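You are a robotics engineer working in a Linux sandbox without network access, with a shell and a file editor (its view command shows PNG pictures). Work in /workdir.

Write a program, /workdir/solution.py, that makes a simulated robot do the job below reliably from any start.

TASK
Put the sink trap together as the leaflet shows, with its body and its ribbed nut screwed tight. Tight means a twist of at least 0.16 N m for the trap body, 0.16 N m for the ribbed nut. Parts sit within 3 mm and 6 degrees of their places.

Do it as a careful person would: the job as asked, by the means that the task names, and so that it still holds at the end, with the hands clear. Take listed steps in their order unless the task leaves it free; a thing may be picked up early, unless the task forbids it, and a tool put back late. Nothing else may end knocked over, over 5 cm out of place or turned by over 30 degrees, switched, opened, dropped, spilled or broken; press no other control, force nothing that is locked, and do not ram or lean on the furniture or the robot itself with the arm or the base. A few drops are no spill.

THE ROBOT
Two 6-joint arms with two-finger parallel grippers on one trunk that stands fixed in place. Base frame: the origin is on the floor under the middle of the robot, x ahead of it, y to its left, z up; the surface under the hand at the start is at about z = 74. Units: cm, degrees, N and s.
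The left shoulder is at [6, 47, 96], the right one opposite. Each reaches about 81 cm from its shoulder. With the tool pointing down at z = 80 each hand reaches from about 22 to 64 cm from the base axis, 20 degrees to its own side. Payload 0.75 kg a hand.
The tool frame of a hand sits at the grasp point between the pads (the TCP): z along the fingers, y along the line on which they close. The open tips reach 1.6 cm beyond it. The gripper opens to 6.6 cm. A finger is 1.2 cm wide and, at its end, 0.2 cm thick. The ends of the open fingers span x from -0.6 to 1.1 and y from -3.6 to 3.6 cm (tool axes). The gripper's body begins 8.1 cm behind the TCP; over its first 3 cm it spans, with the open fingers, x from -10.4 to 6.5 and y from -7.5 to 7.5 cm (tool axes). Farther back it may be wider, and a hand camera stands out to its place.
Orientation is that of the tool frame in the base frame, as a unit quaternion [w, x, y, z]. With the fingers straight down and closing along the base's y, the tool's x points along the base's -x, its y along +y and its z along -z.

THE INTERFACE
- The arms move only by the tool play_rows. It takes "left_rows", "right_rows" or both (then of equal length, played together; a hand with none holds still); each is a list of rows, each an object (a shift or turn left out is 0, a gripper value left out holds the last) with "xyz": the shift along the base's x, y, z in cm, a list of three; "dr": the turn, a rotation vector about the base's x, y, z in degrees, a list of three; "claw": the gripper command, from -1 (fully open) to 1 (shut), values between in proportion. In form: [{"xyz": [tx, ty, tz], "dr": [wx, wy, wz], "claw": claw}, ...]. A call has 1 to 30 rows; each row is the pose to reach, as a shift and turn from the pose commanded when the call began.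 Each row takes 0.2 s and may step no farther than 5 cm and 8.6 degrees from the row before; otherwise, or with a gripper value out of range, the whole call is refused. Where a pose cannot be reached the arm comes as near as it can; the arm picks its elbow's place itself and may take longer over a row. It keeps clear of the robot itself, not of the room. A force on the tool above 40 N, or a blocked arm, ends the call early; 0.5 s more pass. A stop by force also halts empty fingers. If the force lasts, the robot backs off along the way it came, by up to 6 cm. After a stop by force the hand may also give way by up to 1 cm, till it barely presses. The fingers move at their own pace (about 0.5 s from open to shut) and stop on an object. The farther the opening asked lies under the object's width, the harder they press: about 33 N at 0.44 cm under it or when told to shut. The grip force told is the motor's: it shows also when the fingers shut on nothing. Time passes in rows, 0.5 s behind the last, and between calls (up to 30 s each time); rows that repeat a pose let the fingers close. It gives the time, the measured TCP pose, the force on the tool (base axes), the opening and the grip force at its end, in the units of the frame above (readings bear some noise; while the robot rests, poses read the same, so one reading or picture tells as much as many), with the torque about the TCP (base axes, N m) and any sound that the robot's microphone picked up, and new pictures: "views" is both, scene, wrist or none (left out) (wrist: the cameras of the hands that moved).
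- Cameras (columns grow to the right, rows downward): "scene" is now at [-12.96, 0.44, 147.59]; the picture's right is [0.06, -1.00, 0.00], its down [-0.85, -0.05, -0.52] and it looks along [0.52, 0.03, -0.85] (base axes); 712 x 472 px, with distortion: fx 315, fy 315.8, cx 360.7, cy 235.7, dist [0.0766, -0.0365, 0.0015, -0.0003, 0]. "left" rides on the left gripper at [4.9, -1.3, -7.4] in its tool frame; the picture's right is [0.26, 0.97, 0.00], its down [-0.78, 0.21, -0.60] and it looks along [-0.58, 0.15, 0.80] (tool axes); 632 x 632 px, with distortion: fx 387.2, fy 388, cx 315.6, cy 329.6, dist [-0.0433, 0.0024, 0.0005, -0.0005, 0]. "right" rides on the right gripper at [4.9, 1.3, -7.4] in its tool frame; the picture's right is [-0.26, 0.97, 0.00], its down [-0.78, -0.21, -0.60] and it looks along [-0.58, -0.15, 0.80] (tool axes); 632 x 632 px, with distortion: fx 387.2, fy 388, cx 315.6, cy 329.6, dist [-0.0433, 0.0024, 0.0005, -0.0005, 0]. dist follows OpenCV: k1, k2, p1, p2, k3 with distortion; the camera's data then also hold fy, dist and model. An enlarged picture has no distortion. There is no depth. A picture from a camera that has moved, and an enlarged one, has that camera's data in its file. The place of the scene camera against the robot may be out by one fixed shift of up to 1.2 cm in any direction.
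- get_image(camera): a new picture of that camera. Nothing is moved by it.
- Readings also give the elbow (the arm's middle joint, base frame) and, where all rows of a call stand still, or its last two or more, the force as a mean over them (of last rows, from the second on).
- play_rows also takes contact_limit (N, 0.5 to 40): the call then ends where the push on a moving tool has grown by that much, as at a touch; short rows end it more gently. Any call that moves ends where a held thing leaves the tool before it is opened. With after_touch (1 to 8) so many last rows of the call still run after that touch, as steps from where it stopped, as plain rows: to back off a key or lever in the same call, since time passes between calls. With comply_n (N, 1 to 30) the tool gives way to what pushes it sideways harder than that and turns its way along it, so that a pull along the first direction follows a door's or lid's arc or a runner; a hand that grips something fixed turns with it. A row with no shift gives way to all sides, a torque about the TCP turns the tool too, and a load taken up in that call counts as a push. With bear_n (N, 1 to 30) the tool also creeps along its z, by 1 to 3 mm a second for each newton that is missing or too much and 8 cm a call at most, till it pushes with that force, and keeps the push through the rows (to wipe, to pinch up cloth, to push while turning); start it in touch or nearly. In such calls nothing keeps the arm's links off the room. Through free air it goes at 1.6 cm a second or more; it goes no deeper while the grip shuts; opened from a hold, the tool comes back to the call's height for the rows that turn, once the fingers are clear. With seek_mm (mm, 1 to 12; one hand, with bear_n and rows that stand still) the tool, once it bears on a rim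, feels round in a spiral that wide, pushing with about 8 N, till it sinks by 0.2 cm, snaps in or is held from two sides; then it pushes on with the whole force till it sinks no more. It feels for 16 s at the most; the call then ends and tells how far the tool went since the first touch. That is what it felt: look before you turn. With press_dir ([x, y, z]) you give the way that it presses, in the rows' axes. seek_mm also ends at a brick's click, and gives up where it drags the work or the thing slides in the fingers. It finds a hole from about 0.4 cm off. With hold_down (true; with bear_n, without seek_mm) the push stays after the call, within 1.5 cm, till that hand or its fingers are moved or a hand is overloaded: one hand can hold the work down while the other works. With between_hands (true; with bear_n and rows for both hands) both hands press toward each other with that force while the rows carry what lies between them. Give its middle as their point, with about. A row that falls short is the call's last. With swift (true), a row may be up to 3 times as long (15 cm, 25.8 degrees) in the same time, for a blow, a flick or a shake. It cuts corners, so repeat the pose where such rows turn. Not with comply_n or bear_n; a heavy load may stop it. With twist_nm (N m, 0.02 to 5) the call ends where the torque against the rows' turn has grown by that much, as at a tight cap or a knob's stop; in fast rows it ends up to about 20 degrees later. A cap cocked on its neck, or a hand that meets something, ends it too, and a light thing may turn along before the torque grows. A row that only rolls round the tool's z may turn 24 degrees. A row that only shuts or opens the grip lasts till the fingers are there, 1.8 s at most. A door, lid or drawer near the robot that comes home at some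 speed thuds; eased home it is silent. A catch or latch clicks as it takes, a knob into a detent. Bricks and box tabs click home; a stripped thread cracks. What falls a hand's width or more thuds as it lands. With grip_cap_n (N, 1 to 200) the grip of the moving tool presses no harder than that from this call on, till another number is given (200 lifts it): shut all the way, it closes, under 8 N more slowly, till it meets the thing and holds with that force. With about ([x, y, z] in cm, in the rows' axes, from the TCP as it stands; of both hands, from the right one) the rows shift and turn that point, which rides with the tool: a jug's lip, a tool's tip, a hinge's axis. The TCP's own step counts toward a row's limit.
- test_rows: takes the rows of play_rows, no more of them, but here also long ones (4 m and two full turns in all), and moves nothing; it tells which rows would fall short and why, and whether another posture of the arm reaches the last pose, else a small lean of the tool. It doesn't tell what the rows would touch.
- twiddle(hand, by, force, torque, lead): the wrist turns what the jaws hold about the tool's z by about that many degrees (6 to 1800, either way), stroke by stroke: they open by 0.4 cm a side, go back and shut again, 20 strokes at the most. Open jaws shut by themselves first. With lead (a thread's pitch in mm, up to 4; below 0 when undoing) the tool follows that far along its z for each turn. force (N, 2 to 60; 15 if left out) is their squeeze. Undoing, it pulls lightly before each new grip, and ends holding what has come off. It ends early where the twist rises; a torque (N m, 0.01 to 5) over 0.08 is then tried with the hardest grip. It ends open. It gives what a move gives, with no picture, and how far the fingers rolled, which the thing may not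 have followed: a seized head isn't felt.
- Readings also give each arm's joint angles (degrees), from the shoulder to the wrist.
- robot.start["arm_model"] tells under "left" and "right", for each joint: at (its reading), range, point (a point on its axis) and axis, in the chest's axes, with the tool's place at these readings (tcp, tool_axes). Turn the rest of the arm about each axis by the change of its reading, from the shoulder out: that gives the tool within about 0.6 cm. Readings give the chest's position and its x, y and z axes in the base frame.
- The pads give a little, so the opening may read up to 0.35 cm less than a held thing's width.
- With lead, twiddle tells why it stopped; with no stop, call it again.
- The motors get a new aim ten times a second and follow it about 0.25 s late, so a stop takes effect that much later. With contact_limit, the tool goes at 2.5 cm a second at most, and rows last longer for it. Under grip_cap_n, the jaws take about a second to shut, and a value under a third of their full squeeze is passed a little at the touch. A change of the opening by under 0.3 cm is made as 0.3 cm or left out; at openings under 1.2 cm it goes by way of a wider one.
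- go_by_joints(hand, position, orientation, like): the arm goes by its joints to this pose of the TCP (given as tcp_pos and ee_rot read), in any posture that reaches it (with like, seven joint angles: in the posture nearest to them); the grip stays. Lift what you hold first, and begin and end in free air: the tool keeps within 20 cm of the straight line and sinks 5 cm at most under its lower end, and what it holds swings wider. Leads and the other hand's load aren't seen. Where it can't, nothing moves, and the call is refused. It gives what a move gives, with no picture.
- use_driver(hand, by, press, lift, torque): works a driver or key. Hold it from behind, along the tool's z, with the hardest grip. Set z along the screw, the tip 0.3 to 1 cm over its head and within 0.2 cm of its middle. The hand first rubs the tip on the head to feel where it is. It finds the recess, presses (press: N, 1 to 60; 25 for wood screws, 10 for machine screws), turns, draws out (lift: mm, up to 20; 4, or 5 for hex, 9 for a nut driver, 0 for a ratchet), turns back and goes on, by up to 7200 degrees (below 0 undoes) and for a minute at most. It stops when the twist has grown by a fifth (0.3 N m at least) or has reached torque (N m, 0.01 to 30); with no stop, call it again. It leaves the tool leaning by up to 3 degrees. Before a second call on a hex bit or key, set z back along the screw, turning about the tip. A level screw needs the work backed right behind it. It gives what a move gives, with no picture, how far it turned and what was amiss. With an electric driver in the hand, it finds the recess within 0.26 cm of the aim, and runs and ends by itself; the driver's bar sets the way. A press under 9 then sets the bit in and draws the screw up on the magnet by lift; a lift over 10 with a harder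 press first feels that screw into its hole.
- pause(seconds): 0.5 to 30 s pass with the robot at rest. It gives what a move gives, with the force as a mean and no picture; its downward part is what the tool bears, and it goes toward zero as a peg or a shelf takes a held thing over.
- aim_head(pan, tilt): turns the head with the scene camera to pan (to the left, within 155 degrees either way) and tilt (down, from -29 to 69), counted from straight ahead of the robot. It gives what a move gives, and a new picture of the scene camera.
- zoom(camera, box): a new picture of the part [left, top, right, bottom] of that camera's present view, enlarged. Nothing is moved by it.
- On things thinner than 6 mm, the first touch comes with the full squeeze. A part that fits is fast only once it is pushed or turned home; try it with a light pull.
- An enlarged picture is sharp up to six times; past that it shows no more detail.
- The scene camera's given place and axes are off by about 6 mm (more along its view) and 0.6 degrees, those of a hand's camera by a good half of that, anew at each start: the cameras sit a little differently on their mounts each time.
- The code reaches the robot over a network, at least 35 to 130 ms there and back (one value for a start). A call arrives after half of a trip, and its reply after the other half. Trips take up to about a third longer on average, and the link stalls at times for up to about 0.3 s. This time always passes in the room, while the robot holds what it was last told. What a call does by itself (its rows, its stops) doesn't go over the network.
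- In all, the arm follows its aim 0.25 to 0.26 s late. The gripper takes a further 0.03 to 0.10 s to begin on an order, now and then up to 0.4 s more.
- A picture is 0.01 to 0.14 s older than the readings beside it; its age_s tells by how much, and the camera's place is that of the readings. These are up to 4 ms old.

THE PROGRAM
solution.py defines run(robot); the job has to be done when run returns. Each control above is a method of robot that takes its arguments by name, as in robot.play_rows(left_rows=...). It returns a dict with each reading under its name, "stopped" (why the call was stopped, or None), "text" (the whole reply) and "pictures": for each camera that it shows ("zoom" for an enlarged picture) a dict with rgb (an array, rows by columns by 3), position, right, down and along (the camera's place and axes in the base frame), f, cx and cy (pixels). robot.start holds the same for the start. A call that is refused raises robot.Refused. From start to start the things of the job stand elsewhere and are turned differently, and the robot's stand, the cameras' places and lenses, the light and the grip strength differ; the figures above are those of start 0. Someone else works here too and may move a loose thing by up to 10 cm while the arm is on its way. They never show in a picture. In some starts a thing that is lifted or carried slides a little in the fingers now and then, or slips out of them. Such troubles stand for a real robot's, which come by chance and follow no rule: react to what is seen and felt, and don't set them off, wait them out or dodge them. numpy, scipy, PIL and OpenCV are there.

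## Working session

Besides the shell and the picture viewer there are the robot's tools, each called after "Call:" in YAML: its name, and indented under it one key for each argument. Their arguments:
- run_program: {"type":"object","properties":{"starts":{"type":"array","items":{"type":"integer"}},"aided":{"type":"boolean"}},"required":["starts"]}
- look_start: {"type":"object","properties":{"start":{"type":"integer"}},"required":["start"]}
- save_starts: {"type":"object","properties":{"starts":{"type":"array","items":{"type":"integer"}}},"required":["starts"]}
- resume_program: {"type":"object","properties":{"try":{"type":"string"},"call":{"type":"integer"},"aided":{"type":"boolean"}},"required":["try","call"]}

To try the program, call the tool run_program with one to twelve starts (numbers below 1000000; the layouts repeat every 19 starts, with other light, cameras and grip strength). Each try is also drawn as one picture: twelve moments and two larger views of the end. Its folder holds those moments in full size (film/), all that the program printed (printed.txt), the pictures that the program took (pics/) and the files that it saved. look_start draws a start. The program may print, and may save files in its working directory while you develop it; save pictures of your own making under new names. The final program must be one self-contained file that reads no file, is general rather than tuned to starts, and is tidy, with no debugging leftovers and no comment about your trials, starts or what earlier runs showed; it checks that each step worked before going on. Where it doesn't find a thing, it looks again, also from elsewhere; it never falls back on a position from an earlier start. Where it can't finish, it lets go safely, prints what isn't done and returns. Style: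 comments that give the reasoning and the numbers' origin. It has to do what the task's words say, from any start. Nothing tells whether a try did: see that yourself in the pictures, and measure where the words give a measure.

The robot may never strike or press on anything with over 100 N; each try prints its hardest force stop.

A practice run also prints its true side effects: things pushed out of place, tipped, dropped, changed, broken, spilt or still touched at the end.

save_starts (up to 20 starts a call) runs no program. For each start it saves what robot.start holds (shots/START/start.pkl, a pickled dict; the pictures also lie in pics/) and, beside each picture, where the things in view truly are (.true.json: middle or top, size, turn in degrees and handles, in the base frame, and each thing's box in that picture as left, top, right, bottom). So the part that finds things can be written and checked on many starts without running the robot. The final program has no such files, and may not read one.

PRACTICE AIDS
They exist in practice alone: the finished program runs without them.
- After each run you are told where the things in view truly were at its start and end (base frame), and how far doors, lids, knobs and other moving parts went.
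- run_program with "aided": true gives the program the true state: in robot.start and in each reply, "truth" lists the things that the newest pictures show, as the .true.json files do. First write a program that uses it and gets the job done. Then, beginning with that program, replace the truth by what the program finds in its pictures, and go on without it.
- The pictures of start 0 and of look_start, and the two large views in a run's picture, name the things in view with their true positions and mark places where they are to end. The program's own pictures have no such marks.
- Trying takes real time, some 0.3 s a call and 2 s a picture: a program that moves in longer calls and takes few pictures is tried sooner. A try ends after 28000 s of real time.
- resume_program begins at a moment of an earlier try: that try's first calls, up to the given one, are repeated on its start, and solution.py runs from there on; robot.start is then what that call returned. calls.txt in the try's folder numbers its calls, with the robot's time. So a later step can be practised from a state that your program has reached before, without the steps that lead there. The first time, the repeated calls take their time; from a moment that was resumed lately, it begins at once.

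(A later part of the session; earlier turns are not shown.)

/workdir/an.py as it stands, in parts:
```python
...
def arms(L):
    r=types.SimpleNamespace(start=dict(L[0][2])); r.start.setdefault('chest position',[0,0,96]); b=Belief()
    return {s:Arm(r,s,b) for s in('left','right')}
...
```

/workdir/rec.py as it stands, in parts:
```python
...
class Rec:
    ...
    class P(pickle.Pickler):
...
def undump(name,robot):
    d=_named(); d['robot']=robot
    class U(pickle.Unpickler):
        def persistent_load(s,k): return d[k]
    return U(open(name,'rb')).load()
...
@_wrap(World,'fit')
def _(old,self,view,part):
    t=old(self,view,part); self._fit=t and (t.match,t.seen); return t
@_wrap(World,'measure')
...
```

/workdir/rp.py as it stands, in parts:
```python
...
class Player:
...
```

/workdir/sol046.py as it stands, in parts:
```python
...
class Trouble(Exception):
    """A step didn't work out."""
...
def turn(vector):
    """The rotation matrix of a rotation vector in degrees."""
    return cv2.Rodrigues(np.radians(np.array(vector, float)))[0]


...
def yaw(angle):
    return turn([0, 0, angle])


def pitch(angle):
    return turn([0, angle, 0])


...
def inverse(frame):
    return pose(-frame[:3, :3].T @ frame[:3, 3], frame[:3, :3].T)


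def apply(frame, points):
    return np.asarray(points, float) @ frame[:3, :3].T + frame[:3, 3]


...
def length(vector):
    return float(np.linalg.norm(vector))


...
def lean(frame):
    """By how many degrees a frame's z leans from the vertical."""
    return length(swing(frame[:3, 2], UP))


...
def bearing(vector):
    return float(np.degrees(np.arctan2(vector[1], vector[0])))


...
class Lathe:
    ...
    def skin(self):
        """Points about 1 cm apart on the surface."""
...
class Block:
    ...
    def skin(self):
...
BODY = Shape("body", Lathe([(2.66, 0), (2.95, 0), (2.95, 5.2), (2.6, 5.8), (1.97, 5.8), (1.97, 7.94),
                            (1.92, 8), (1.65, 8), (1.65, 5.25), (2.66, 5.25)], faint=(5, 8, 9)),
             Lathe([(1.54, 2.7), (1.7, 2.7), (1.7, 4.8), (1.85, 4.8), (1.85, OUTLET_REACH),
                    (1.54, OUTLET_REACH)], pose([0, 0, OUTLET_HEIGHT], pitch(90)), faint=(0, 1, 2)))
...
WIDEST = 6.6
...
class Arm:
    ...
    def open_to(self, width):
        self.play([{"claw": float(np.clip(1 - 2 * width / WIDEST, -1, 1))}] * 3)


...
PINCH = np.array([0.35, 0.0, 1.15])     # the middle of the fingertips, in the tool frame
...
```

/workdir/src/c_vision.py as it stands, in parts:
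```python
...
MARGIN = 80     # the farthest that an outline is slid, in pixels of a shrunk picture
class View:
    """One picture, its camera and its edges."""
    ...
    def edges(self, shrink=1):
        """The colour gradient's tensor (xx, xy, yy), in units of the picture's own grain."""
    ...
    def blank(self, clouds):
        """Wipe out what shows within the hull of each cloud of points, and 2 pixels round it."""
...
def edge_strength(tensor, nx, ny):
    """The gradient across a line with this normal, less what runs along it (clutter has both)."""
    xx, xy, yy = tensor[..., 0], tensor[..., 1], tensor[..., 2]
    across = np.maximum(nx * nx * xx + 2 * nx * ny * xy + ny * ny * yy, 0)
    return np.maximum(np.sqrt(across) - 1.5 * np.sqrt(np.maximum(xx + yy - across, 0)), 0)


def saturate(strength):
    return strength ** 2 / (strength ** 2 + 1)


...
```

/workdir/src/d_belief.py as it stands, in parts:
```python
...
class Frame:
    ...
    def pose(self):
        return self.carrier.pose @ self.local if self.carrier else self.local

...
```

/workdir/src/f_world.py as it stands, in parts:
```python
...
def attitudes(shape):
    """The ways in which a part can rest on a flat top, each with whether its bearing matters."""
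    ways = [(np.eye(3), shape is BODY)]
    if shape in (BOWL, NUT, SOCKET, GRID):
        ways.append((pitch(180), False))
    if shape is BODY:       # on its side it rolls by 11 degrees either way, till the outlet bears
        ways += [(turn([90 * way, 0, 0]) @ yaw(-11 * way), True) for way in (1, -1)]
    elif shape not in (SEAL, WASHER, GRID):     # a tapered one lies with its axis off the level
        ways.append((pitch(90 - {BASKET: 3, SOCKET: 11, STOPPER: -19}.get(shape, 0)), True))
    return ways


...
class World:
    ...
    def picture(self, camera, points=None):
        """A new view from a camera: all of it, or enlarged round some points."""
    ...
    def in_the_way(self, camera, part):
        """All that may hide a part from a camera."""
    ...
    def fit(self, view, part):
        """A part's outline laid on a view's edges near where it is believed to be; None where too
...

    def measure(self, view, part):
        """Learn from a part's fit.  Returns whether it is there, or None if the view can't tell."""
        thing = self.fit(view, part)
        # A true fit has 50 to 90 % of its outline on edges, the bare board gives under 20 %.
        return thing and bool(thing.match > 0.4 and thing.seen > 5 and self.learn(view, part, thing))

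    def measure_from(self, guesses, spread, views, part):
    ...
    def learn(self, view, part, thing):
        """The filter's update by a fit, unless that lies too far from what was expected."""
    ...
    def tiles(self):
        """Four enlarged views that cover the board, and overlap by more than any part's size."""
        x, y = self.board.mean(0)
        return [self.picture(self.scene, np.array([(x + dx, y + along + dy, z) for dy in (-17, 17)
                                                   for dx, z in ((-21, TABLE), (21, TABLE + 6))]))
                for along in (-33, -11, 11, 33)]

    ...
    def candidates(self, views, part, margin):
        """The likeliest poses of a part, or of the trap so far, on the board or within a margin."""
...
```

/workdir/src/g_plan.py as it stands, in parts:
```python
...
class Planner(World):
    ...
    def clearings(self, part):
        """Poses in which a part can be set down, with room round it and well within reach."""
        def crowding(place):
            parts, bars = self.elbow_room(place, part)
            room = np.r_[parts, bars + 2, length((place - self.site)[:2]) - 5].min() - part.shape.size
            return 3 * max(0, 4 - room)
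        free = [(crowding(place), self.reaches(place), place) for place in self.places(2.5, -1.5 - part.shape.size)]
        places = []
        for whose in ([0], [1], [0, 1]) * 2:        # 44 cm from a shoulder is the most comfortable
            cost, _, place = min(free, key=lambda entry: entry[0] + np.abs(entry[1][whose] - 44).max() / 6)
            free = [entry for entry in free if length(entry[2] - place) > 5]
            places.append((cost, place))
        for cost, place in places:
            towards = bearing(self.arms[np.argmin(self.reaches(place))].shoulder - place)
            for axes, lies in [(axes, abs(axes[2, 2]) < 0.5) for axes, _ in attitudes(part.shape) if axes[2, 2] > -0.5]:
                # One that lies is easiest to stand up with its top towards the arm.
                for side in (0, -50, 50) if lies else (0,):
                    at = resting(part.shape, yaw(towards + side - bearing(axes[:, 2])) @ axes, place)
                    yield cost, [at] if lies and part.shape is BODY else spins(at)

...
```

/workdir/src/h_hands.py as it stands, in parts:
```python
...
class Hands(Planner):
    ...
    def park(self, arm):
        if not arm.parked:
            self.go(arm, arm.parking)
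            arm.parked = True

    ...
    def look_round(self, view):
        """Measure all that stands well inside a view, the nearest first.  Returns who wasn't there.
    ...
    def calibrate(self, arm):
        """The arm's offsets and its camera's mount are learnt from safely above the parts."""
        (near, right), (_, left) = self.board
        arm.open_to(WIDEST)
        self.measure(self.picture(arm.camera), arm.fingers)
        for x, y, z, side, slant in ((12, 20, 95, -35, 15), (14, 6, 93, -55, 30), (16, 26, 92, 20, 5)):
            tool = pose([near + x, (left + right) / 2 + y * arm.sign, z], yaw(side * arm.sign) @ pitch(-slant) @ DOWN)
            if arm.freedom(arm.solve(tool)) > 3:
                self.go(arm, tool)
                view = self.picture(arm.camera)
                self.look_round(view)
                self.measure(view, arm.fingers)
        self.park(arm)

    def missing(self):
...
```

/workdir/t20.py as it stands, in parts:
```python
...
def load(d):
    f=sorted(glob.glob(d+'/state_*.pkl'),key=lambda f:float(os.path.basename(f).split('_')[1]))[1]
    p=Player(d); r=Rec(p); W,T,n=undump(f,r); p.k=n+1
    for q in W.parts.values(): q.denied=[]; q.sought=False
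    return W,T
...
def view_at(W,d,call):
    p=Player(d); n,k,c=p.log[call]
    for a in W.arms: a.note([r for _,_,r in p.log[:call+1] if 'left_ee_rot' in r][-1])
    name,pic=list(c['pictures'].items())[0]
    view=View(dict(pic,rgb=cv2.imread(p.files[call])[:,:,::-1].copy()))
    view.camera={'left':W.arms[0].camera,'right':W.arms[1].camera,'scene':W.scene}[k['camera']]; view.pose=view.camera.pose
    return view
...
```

View /workdir/v/m.png

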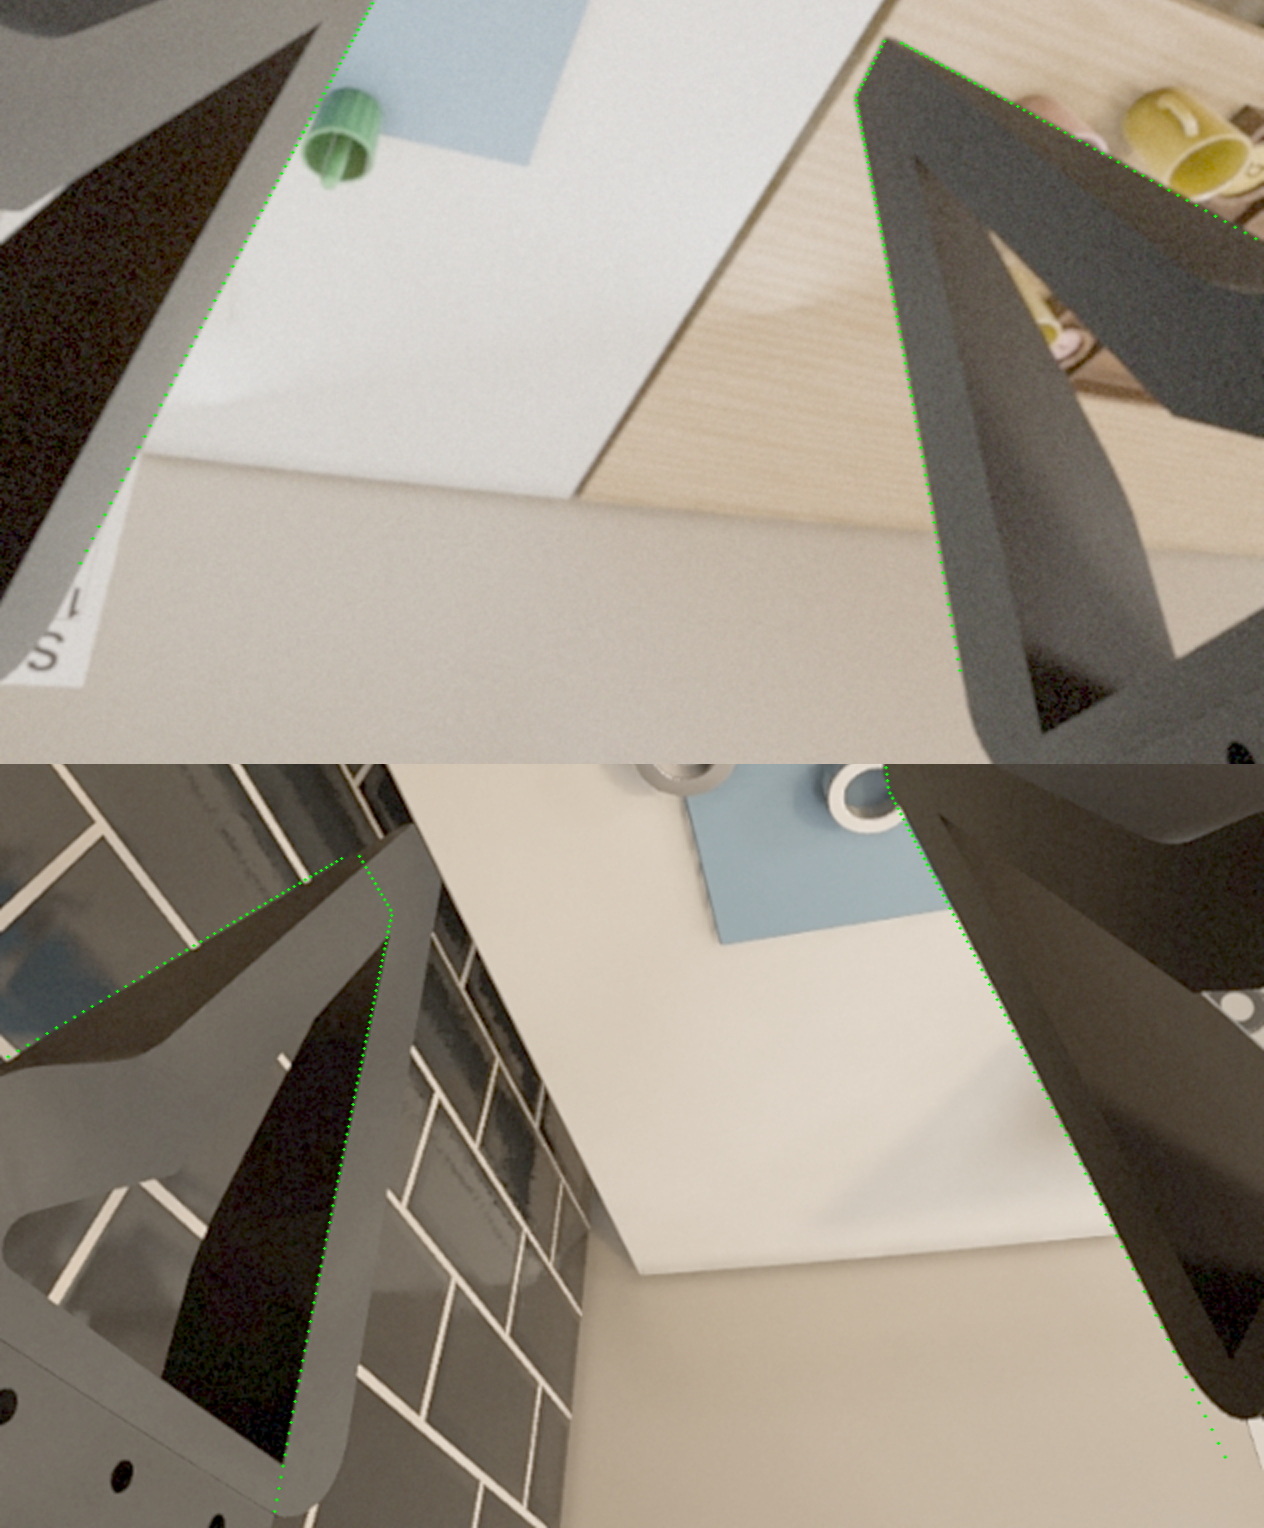

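```bash
cd /workdir && cat > t26.py <<'E'
# independent finger fits in each calibration picture, against what the run believed
from t20 import *
from multiprocessing import Pool
def one(d):
    try:
        fs=sorted(glob.glob(d+'/state_*.pkl'),key=lambda f:float(os.path.basename(f).split('_')[1]))
        W1,_=load(d); p=Player(d); out=[d[-11:]]
        calls=[i for i,(n,k,c) in enumerate(p.log[:36]) if n=='get_image' and k['camera']!='scene']
        for i in range(2):
            tip=lambda W:apply(inverse(W.arms[i].camera.local),PINCH)
            out.append('|')
            for call in calls:
                if p.log[call][1]['camera']!=('left','right')[i]: continue
                W,T,n=undump(fs[0],Rec(Player(d))); view=view_at(W,d,call); a=W.arms[i]
                W.measure(view,a.fingers); out.append('%.2f:%.2f'%(W._fit[0],length(tip(W)-tip(W1))))
        return ' '.join(out)
    except BaseException as e: return d+' skip %r'%e
with Pool(2) as p:
    for l in p.imap(one,sorted(sum([glob.glob('runs/'+a) for a in sys.argv[1:]],[]))): print(l,flush=True)
E
OMP_NUM_THREADS=1 python3 t26.py '046*' '047*' '048*' '049*'
```

```text
/046_start2 | 0.99:0.02 0.99:0.01 0.94:0.01 0.99:0.01 | 0.94:0.03 0.97:0.02 0.98:0.02 0.96:0.03
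/046_start3 | 0.99:0.02 0.97:0.01 0.95:0.01 0.97:0.01 | 0.89:0.01 0.98:0.01 0.94:0.01 0.93:0.01
/046_start4 | 0.97:0.02 0.96:0.02 0.93:0.01 0.99:0.02 | 0.81:0.05 0.98:0.02 0.93:0.02 0.93:0.02
/046_start5 | 0.97:0.02 0.96:0.02 0.85:0.02 0.98:0.02 | 0.89:0.00 0.97:0.00 0.93:0.01 0.90:0.01
/046_start7 | 0.96:0.02 0.97:0.02 0.92:0.01 0.99:0.02 | 0.82:0.03 0.97:0.02 0.96:0.03 0.95:0.02
/046_start8 | 0.98:0.01 0.97:0.01 0.97:0.01 0.98:0.01 | 0.87:0.02 0.95:0.02 0.97:0.02 0.91:0.03
047_start10 | 0.96:0.02 0.97:0.01 0.94:0.01 0.98:0.02 | 0.87:0.01 0.96:0.01 0.94:0.01 0.91:0.01
047_start11 | 0.97:0.02 0.97:0.01 0.89:0.01 0.98:0.01 | 0.88:0.01 0.99:0.00 0.98:0.00 0.92:0.01
047_start12 | 0.98:0.02 0.98:0.02 0.96:0.03 0.99:0.02 | 0.88:0.04 0.99:1.46 0.99:1.45 0.97:1.46
047_start14 | 0.98:0.03 0.94:0.02 0.92:0.03 0.98:0.03 | 0.84:0.04 0.96:0.00 0.94:0.01 0.93:0.01
047_start15 | 0.99:0.03 0.97:0.02 0.97:0.02 0.99:0.03 | 0.87:0.03 0.98:0.03 0.95:0.03 0.94:0.03
047_start16 | 0.97:0.03 0.96:0.03 0.95:0.03 0.98:0.03 | 0.86:0.02 0.96:0.01 0.94:0.01 0.96:0.01
047_start18 | 0.95:0.05 0.97:0.04 0.90:0.04 0.97:0.05 | 0.90:0.01 0.99:0.01 0.96:0.01 0.94:0.01
047_start19 | 0.99:0.02 0.98:0.01 0.93:0.01 0.99:0.01 | 0.89:0.02 0.98:0.02 0.97:0.02 0.96:0.02
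047_start23 | 0.96:0.01 0.97:0.00 0.96:0.00 0.98:0.00 | 0.90:0.02 0.98:0.00 0.92:0.00 0.96:0.01
047_start26 | 0.98:0.00 0.98:0.00 0.94:0.01 0.99:0.01 | 0.88:0.01 0.97:0.01 0.96:0.01 0.96:0.01
047_start27 | 0.97:0.01 0.97:0.01 0.92:0.00 0.97:0.01 | 0.92:0.02 0.99:0.02 0.95:0.02 0.96:0.02
/047_start9 | 0.96:0.02 0.94:0.01 0.85:0.01 0.96:0.02 | 0.91:0.01 0.99:0.00 0.97:0.00 0.93:0.01
048_start23 | 0.96:0.01 0.98:0.00 0.95:0.00 0.98:0.01 | 0.89:0.01 0.98:0.00 0.92:0.00 0.96:0.01
048_start24 | 0.98:0.02 0.98:0.01 0.93:0.01 0.99:0.02 | 0.85:0.01 0.98:0.01 0.96:0.01 0.91:0.01
048_start26 | 0.98:0.00 0.99:0.01 0.93:0.01 0.99:0.01 | 0.88:0.01 0.97:0.01 0.95:0.01 0.96:0.01
048_start27 | 0.96:0.01 0.97:0.01 0.92:0.00 0.96:0.01 | 0.91:0.02 0.99:0.03 0.94:0.02 0.96:0.03
048_start28 | 0.95:0.01 0.98:0.01 0.96:0.00 0.99:0.01 | 0.88:0.03 0.98:0.02 0.93:0.03 0.91:0.03
048_start29 | 0.97:0.01 0.97:0.01 0.96:0.01 0.99:0.01 | 0.91:0.01 0.97:0.01 0.96:0.01 0.96:0.01
048_start30 | 0.99:0.01 0.98:0.00 0.94:0.00 0.98:0.00 | 0.84:0.01 0.97:0.01 0.96:0.01 0.91:0.01
048_start31 | 0.97:0.01 0.95:0.01 0.95:0.01 0.99:0.00 | 0.85:0.05 0.98:0.02 0.95:0.02 0.96:0.02
048_start33 | 0.98:0.01 0.98:0.00 0.92:0.00 0.99:0.01 | 0.86:0.06 0.98:0.04 0.96:0.05 0.98:0.05
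048_start34 | 0.99:0.01 0.97:0.01 0.91:0.00 0.99:0.01 | 0.85:0.02 0.96:0.02 0.94:0.01 0.91:0.01
048_start35 | 0.96:0.00 0.95:0.00 0.93:0.00 0.99:0.01 | 0.77:0.02 0.95:0.01 0.92:0.01 0.92:0.01
048_start37 | 0.99:0.01 0.99:0.00 0.96:0.01 0.97:0.01 | 0.89:0.02 0.99:0.01 0.98:0.01 0.93:0.02
049_start48 | 0.95:0.03 0.95:0.02 0.93:0.01 0.99:0.02 | 0.91:0.00 0.99:0.00 0.97:0.00 0.97:0.01
049_start49 | 0.98:0.01 0.97:0.01 0.93:0.00 0.98:0.01 | 0.88:0.00 0.96:0.00 0.97:0.00 0.97:0.00
049_start50 | 0.96:0.01 0.96:0.02 0.90:0.02 0.97:0.01 | 0.85:0.01 0.99:1.41 0.98:1.41 0.95:1.42
049_start51 | 0.98:0.03 0.98:0.03 0.93:0.02 0.99:0.03 | 0.89:0.01 0.99:0.01 0.95:0.01 0.95:0.01
049_start55 | 0.97:0.00 0.98:0.00 0.91:0.00 0.98:0.00 | 0.91:0.02 0.99:0.01 0.94:0.01 0.98:0.02
049_start58 | 0.97:0.03 0.98:0.03 0.89:0.03 0.98:0.03 | 0.86:0.01 0.97:0.01 0.96:0.01 0.96:0.01
049_start59 | 0.99:0.02 0.99:0.01 0.92:0.01 0.99:0.02 | 0.94:0.03 0.97:0.03 0.97:0.03 0.94:0.04
049_start60 | 0.98:0.02 0.97:0.01 0.92:0.02 0.97:0.02 | 0.93:0.01 0.99:0.01 0.96:0.01 0.96:0.01
049_start63 | 0.97:0.03 0.98:0.02 0.91:0.02 0.98:0.03 | 0.85:0.02 0.98:0.01 0.95:0.01 0.95:0.01
049_start64 | 0.97:0.03 0.97:0.03 0.91:0.02 0.98:0.03 | 0.84:0.02 0.98:1.50 0.90:0.97 0.95:1.51
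049_start68 | 0.99:0.01 0.99:0.01 0.94:0.00 0.99:0.01 | 0.87:0.01 0.98:0.01 0.95:0.01 0.95:0.01
049_start76 | 0.98:0.01 0.96:0.00 0.89:0.01 0.97:0.01 | 0.84:0.01 0.96:0.00 0.93:0.01 0.88:0.01
```

```bash
cd /workdir && cp -r src src_bak_049 && python3 - <<'E'
import re
def sub(f,a,b):
    s=open(f).read(); assert s.count(a)==1,(f,a,s.count(a)); open(f,'w').write(s.replace(a,b))
sub('src/f_world.py','''    def measure(self, view, part):
        """Learn from a part's fit.  Returns whether it is there, or None if the view can't tell."""
        thing = self.fit(view, part)
        # A true fit has 50 to 90 % of its outline on edges, the bare board gives under 20 %.
        return thing and bool(thing.match > 0.4 and thing.seen > 5 and self.learn(view, part, thing))
''','''    def measure(self, view, part, match=0.4):
        """Learn from a part's fit.  Returns whether it is there, or None if the view can't tell.
        A true fit has 50 to 90 % of its outline on edges, the bare board gives under 20 %."""
        thing = self.fit(view, part)
        return thing and bool(thing.match > match and thing.seen > 5 and self.learn(view, part, thing))
''')
sub('src/h_hands.py','''        """The arm's offsets and its camera's mount are learnt from safely above the parts."""
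        (near, right), (_, left) = self.board
        arm.open_to(WIDEST)
        self.measure(self.picture(arm.camera), arm.fingers)
''','''        """The arm's offsets and its camera's mount are learnt from safely above the parts.  The dark
        fingers show best against the board.  A fit to their outline has 95 % on edges; one that
        takes a finger's cut-out for it has up to 90 %."""
        (near, right), (_, left) = self.board
        arm.open_to(WIDEST)
        seen = False
''')
sub('src/h_hands.py','''                self.look_round(view)
                self.measure(view, arm.fingers)
        self.park(arm)
''','''                seen = self.measure(view, arm.fingers, match=0.92) or seen
                self.look_round(view)
        self.park(arm)
        if not seen:
            raise Trouble(f"the {arm.side} fingers aren't to be made out")
''')
sub('src/f_world.py','''        ways += [(turn([90 * way, 0, 0]) @ yaw(-11 * way), True) for way in (1, -1)]
''','''        ways += [(turn([90 * way, 0, 0]) @ yaw(-11 * way), True) for way in (1, -1)]
        ways.append((pitch(25.3), True))        # propped on its rim and the outlet's end
''')
sub('src/g_plan.py','''            for axes, lies in [(axes, abs(axes[2, 2]) < 0.5) for axes, _ in attitudes(part.shape) if axes[2, 2] > -0.5]:
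                # One that lies is easiest to stand up with its top towards the arm.
                for side in (0, -50, 50) if lies else (0,):
''','''            for axes, _ in attitudes(part.shape):
                # It is stood upright or laid down; then it is easiest to stand up with its top towards the arm.
                lies = abs(axes[2, 2]) < 0.5
                for side in (0, -50, 50) if lies else (0,) * int(axes[2, 2] == 1):
''')
sub('rec.py','''def _(old,self,view,part):
    before=part.pose; ok=old(self,view,part);''','''def _(old,self,view,part,**k):
    before=part.pose; ok=old(self,view,part,**k);''')
E
OMP_NUM_THREADS=1 python3 t21.py
```

```text
[0.33, 0.25, 0.12] [0.41, 0.35, 0.3]
63 match 0.54 seen 46 [53.95 29.88 77.68] lean 93 bear -68 outlet z -0.33 tint [ 0.34  0.27 -0.01] median [np.float32(0.21), np.float32(0.29)]
   0.35 match 0.39 least 0.36 seen 56 [63.15 15.23 78.92] lean 32 bear -4 outlet z -0.53
   0.34 match 0.38 least 0.36 seen 58 [63.   15.05 79.01] lean 33 bear -0 outlet z -0.54
   0.33 match 0.37 least 0.35 seen 55 [63.04 15.25 78.98] lean 32 bear -4 outlet z -0.53
   0.24 match 0.30 least 0.25 seen 60 [62.46  4.68 78.93] lean 31 bear -14 outlet z -0.52
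27.62846350669861
[0.4, 0.17, 0.15] [0.41, 0.2, 0.17]
69 match 0.55 seen 55 [54.   29.97 77.66] lean 93 bear -68 outlet z -0.33 tint [ 0.19  0.29 -0.01] median [np.float32(0.18), np.float32(0.19)]
   0.39 match 0.45 least 0.37 seen 67 [54.01 29.97 77.63] lean 93 bear -68 outlet z -0.33
   0.37 match 0.43 least 0.36 seen 66 [53.99 29.95 77.67] lean 93 bear -68 outlet z -0.40
   0.37 match 0.42 least 0.35 seen 66 [54.   29.94 77.63] lean 93 bear -68 outlet z -0.41
   0.18 match 0.29 least 0.19 seen 81 [53.99 29.96 77.67] lean 93 bear -68 outlet z -0.08
24.24261212348938
[0.26, 0.24, 0.23] [0.4, 0.3, 0.3]
39 match 0.50 seen 46 [53.96 29.76 77.72] lean 93 bear -68 outlet z -0.40 tint [ 0.24  0.25 -0.01] median [np.float32(0.19), np.float32(0.19)]
   0.15 match 0.21 least 0.18 seen 57 [51.12 29.77 79.25] lean 32 bear 18 outlet z -0.53
   0.11 match 0.22 least 0.08 seen 61 [56.21 12.15 79.02] lean 7 bear -49 outlet z 0.04
   0.10 match 0.14 least 0.11 seen 85 [22.82 44.7  77.74] lean 86 bear 3 outlet z -0.38
   0.10 match 0.15 least 0.11 seen 65 [52.61 30.39 78.22] lean 20 bear 14 outlet z -0.34
8.993611097335815
```

View /workdir/v/m.png

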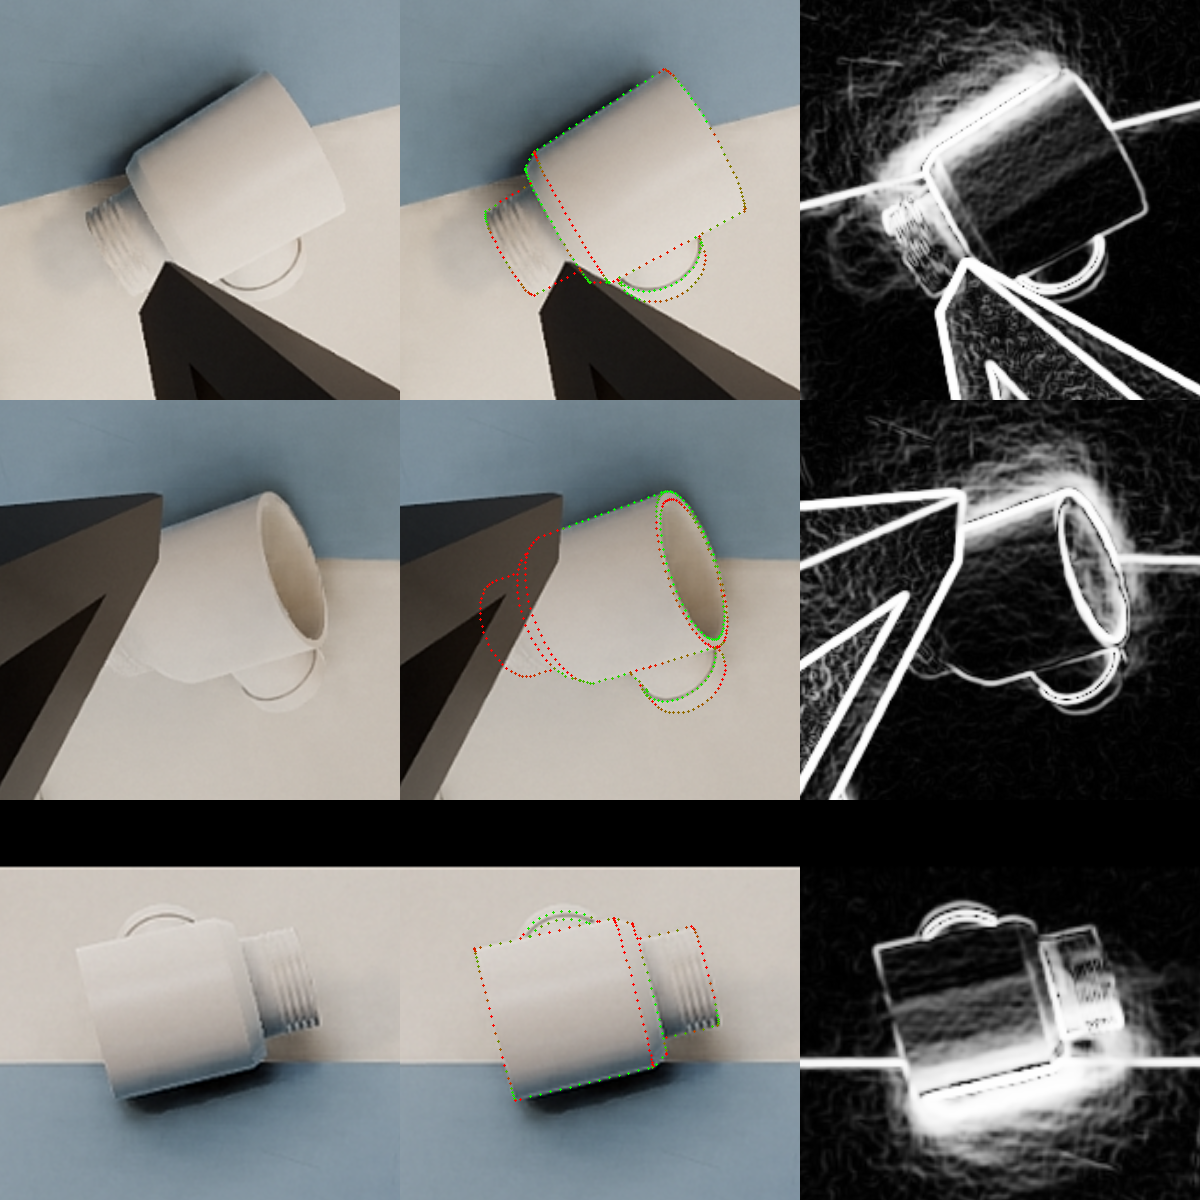

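```bash
cd /workdir && cat > t27.py <<'E'
# variants of the rough search's edge layers, on the body near the far edge
from t20 import *
import t20
from multiprocessing import Pool
def truepose(t):
    c=np.array(t['centre']); A=yaw(t['yaw'])@turn([90,0,0])@yaw(-11)
    return pose(c-A@[1.43,0,4],A)
old=View.layers
def thin(gain,sig,blur):
    def layers(self,shrink):
        key=('thin',shrink)
        if key not in self._layers:
            tensor=self.edges(1)*self._open[...,None]; out=[]
            for angle in np.arange(12)*np.pi/12:
                s=edge_strength(tensor,np.cos(angle),np.sin(angle)).astype(np.float32)
                s=saturate(gain*np.maximum(s-cv2.GaussianBlur(s,(0,0),sig),0))
                s=cv2.dilate(s,np.ones((shrink|1,shrink|1)))[::shrink,::shrink]
                out.append(np.pad(cv2.GaussianBlur(s,(0,0),blur),MARGIN))
            self._layers[key]=out
        return self._layers[key]
    return layers
V={'old':old,'g2':thin(2,3,.8),'g3':thin(3,3,.8),'g4':thin(4,2.5,.8),'g3b':thin(3,3,1.2)}
def one(d):
    W,T=load(d); views=W.tiles(); T=dict(T,**W.robot.truth); part=W.parts[BODY]; part.found=False
    e=np.median([p.pose[:2,3]-T[s.name]['centre'][:2] for s,p in W.parts.items() if p.found],0)
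    TT=truepose(T['body']); TT[:2,3]+=e; out=[d[-11:]]
    good=lambda P: length((P[:3,3]-TT[:3,3])[:2])<1.5 and (P[:3,2]@TT[:3,2]>.9) and P[:3,0]@TT[:3,0]>.8
    for name in sys.argv[1].split(','):
        View.layers=V[name]
        for v in views: v.blank([skin([m],o.pose) for o in W.in_the_way(v.camera,None) for m in o.members])
        rough=[]; var=t20.various
        def spy(entries,count):
            if count==40: rough.append([(m,good(t.pose)) for m,t,_ in entries])
            return var(entries,count)
        t20.various=spy; t0=time.time(); fits=list(W.candidates(views,part,2.0)); t20.various=var
        r=sum(rough,[])
        out.append('%s rough %.0f/%.0f fine %.0f/%.0f %.0fs'%(name,*[100*max([m for m,g in r if g==w]+[0]) for w in (1,0)],*[100*max([f[0] for f in fits if good(f[2].pose)==w]+[0]) for w in (1,0)],time.time()-t0))
    return ' | '.join(out)
ds=[d for d in sorted(glob.glob('runs/04[6-9]*')+glob.glob('runs/05*')) if int(d.split('start')[1])%19 in eval(sys.argv[2])]
with Pool(2) as p:
    for l in p.imap(one,ds): print(l,flush=True)
E
OMP_NUM_THREADS=1 python3 t27.py old,g2,g3,g4,g3b "(11,7,2)"
```

```text
/046_start2 | old rough 45/49 fine 43/27 15s | g2 rough 61/54 fine 43/26 15s | g3 rough 65/56 fine 43/26 16s | g4 rough 67/58 fine 43/35 15s | g3b rough 61/54 fine 43/35 15s
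/046_start7 | old rough 45/51 fine 47/30 14s | g2 rough 56/49 fine 47/30 15s | g3 rough 60/52 fine 47/28 15s | g4 rough 62/55 fine 47/28 15s | g3b rough 55/49 fine 47/28 14s
047_start11 | old rough 24/49 fine 0/29 16s | g2 rough 41/46 fine 38/31 18s | g3 rough 47/49 fine 38/31 15s | g4 rough 52/51 fine 38/29 15s | g3b rough 44/48 fine 38/31 14s
047_start26 | old rough 43/45 fine 38/23 15s | g2 rough 49/45 fine 38/24 14s | g3 rough 54/49 fine 39/24 17s | g4 rough 57/52 fine 39/24 14s | g3b rough 50/48 fine 39/24 15s
048_start26 | old rough 43/45 fine 37/21 16s | g2 rough 48/44 fine 37/24 18s | g3 rough 53/48 fine 37/24 14s | g4 rough 56/51 fine 37/24 16s | g3b rough 49/47 fine 37/24 15s
048_start30 | old rough 31/44 fine 20/19 14s | g2 rough 45/44 fine 35/29 15s | g3 rough 52/47 fine 35/29 16s | g4 rough 56/50 fine 35/24 15s | g3b rough 46/45 fine 35/24 16s
049_start49 | old rough 29/45 fine 0/21 14s | g2 rough 44/44 fine 44/35 16s | g3 rough 51/46 fine 44/35 16s | g4 rough 54/50 fine 44/35 15s | g3b rough 45/44 fine 44/35 15s
049_start59 | old rough 42/48 fine 50/23 15s | g2 rough 58/51 fine 51/52 17s | g3 rough 62/53 fine 51/52 17s | g4 rough 64/58 fine 50/52 16s | g3b rough 57/51 fine 51/52 15s
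049_start64 | old rough 44/54 fine 48/30 15s | g2 rough 54/50 fine 48/30 16s | g3 rough 58/52 fine 48/30 16s | g4 rough 59/53 fine 48/30 16s | g3b rough 53/48 fine 48/30 17s
049_start68 | old rough 30/45 fine 0/18 15s | g2 rough 45/44 fine 43/33 17s | g3 rough 51/47 fine 43/33 17s | g4 rough 55/51 fine 43/33 17s | g3b rough 45/44 fine 43/33 17s
```

```bash
cd /workdir && python3 - <<'E'
s=open('t27.py').read()
s=s.replace("    return ' | '.join(out)","""        if len(sys.argv)>3:
            for m,_,t,v in sorted(fits,key=lambda f:-f[0])[:7]: out.append('\\n   %s %.2f match %.2f least %.2f seen %.0f %s lean %.0f bear %.0f outlet z %.2f bear %.0f'%(good(t.pose),m,t.match,t.least_match,t.seen,t.middle,lean(t.pose),bearing(t.pose[:3,2]),t.pose[2,0],bearing(t.pose[:3,0])))
    return ' | '.join(out)""")
open('t27.py','w').write(s)
E
OMP_NUM_THREADS=1 python3 t27.py g4 "(11,2)" v
```

```text
/046_start2 | g4 rough 67/58 fine 43/35 16s | 
   True 0.43 match 0.51 least 0.38 seen 87 [56.77 23.29 78.03] lean 90 bear 124 outlet z -0.16 bear -146 | 
   True 0.43 match 0.51 least 0.38 seen 87 [56.77 23.29 78.03] lean 90 bear 124 outlet z -0.16 bear -146 | 
   False 0.35 match 0.49 least 0.27 seen 58 [56.89 23.34 77.92] lean 90 bear 124 outlet z -0.52 bear 34 | 
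   False 0.24 match 0.28 least 0.24 seen 83 [55.18 20.82 78.07] lean 94 bear -154 outlet z -0.08 bear -64 | 
   False 0.23 match 0.27 least 0.23 seen 83 [55.19 20.8  78.11] lean 94 bear -154 outlet z -0.37 bear 114 | 
   False 0.22 match 0.28 least 0.24 seen 41 [ 60.73 -21.98  79.57] lean 31 bear 12 outlet z -0.51 bear 8 | 
   False 0.20 match 0.37 least 0.08 seen 64 [56.47 23.07 77.52] lean 88 bear 122 outlet z -0.40 bear 33
047_start11 | g4 rough 52/51 fine 38/29 17s | 
   True 0.38 match 0.49 least 0.36 seen 46 [52.96 29.72 77.87] lean 93 bear -67 outlet z -0.40 bear 25 | 
   True 0.34 match 0.43 least 0.35 seen 46 [52.95 29.76 77.86] lean 94 bear -66 outlet z -0.41 bear 26 | 
   False 0.29 match 0.34 least 0.31 seen 52 [52.38 29.4  77.48] lean 91 bear -68 outlet z -0.27 bear 22 | 
   False 0.20 match 0.26 least 0.21 seen 46 [ 55.89 -14.39  79.74] lean 27 bear 17 outlet z -0.45 bear 10 | 
   False 0.20 match 0.26 least 0.19 seen 39 [ 55.81 -14.42  79.77] lean 27 bear 0 outlet z -0.46 bear -0 | 
   False 0.20 match 0.26 least 0.18 seen 41 [ 55.82 -14.11  79.73] lean 27 bear -1 outlet z -0.46 bear 0 | 
   False 0.19 match 0.29 least 0.28 seen 45 [52.84 30.78 79.29] lean 43 bear 20 outlet z -0.68 bear 14
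048_start30 | g4 rough 56/50 fine 35/24 15s | 
   True 0.35 match 0.47 least 0.35 seen 47 [54.45 28.91 77.88] lean 93 bear -68 outlet z -0.40 bear 23 | 
   False 0.24 match 0.36 least 0.33 seen 38 [54.5  30.05 79.16] lean 43 bear 18 outlet z -0.68 bear 15 | 
   False 0.24 match 0.36 least 0.33 seen 38 [54.49 30.05 79.17] lean 43 bear 18 outlet z -0.67 bear 32 | 
   True 0.23 match 0.29 least 0.28 seen 50 [53.89 28.71 77.44] lean 93 bear -68 outlet z -0.25 bear 23 | 
   True 0.19 match 0.26 least 0.23 seen 50 [53.9  28.79 77.45] lean 93 bear -65 outlet z -0.25 bear 25 | 
   False 0.18 match 0.28 least 0.24 seen 77 [54.6  28.92 77.76] lean 93 bear -69 outlet z -0.16 bear -160 | 
   False 0.17 match 0.21 least 0.15 seen 64 [ 55.75 -19.41  78.71] lean 2 bear 3 outlet z -0.04 bear -31
049_start49 | g4 rough 54/50 fine 44/35 16s | 
   True 0.44 match 0.52 least 0.40 seen 46 [53.77 29.86 77.99] lean 93 bear -68 outlet z -0.40 bear 23 | 
   True 0.44 match 0.52 least 0.40 seen 46 [53.77 29.87 77.99] lean 93 bear -68 outlet z -0.40 bear 24 | 
   False 0.35 match 0.39 least 0.36 seen 62 [53.   31.89 78.05] lean 88 bear 111 outlet z -0.39 bear 22 | 
   True 0.32 match 0.35 least 0.34 seen 50 [53.19 29.65 77.59] lean 93 bear -68 outlet z -0.25 bear 23 | 
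   False 0.28 match 0.37 least 0.33 seen 36 [54.41 31.22 79.63] lean 39 bear 18 outlet z -0.63 bear 15 | 
   False 0.28 match 0.37 least 0.33 seen 36 [54.41 31.22 79.63] lean 39 bear 18 outlet z -0.62 bear 31 | 
   False 0.27 match 0.39 least 0.31 seen 38 [53.81 31.01 79.25] lean 43 bear 18 outlet z -0.68 bear 15
049_start59 | g4 rough 64/58 fine 50/52 16s | 
   False 0.52 match 0.56 least 0.49 seen 55 [56.71 23.47 77.94] lean 90 bear 124 outlet z -0.53 bear 34 | 
   True 0.50 match 0.54 least 0.46 seen 85 [56.63 23.44 78.02] lean 90 bear 124 outlet z -0.17 bear -146 | 
   True 0.50 match 0.54 least 0.46 seen 85 [56.63 23.43 78.02] lean 90 bear 124 outlet z -0.17 bear -146 | 
   False 0.30 match 0.35 least 0.34 seen 37 [ 59.84 -21.36  80.3 ] lean 35 bear 3 outlet z -0.57 bear 3 | 
   False 0.29 match 0.34 least 0.31 seen 36 [ 59.83 -21.34  80.32] lean 35 bear 4 outlet z -0.57 bear 3 | 
   True 0.28 match 0.35 least 0.22 seen 84 [56.28 23.24 78.05] lean 91 bear 125 outlet z -0.36 bear -145 | 
   False 0.23 match 0.29 least 0.23 seen 38 [ 60.4  -21.59  79.97] lean 31 bear 14 outlet z -0.52 bear 5
049_start68 | g4 rough 55/51 fine 43/33 15s | 
   True 0.43 match 0.52 least 0.38 seen 46 [53.69 29.64 78.03] lean 93 bear -68 outlet z -0.40 bear 23 | 
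   False 0.33 match 0.36 least 0.33 seen 66 [52.33 31.41 77.65] lean 88 bear 110 outlet z -0.27 bear 21 | 
   True 0.31 match 0.34 least 0.31 seen 50 [53.13 29.44 77.53] lean 93 bear -68 outlet z -0.25 bear 23 | 
   False 0.29 match 0.37 least 0.35 seen 36 [54.44 31.01 79.55] lean 40 bear 18 outlet z -0.64 bear 15 | 
   False 0.28 match 0.40 least 0.34 seen 42 [53.78 30.76 79.23] lean 43 bear 18 outlet z -0.68 bear 15 | 
   False 0.26 match 0.32 least 0.24 seen 46 [52.98 31.64 78.04] lean 88 bear 110 outlet z -0.39 bear 21 | 
   False 0.23 match 0.28 least 0.25 seen 72 [53.86 29.69 77.88] lean 93 bear -69 outlet z -0.13 bear -159
```

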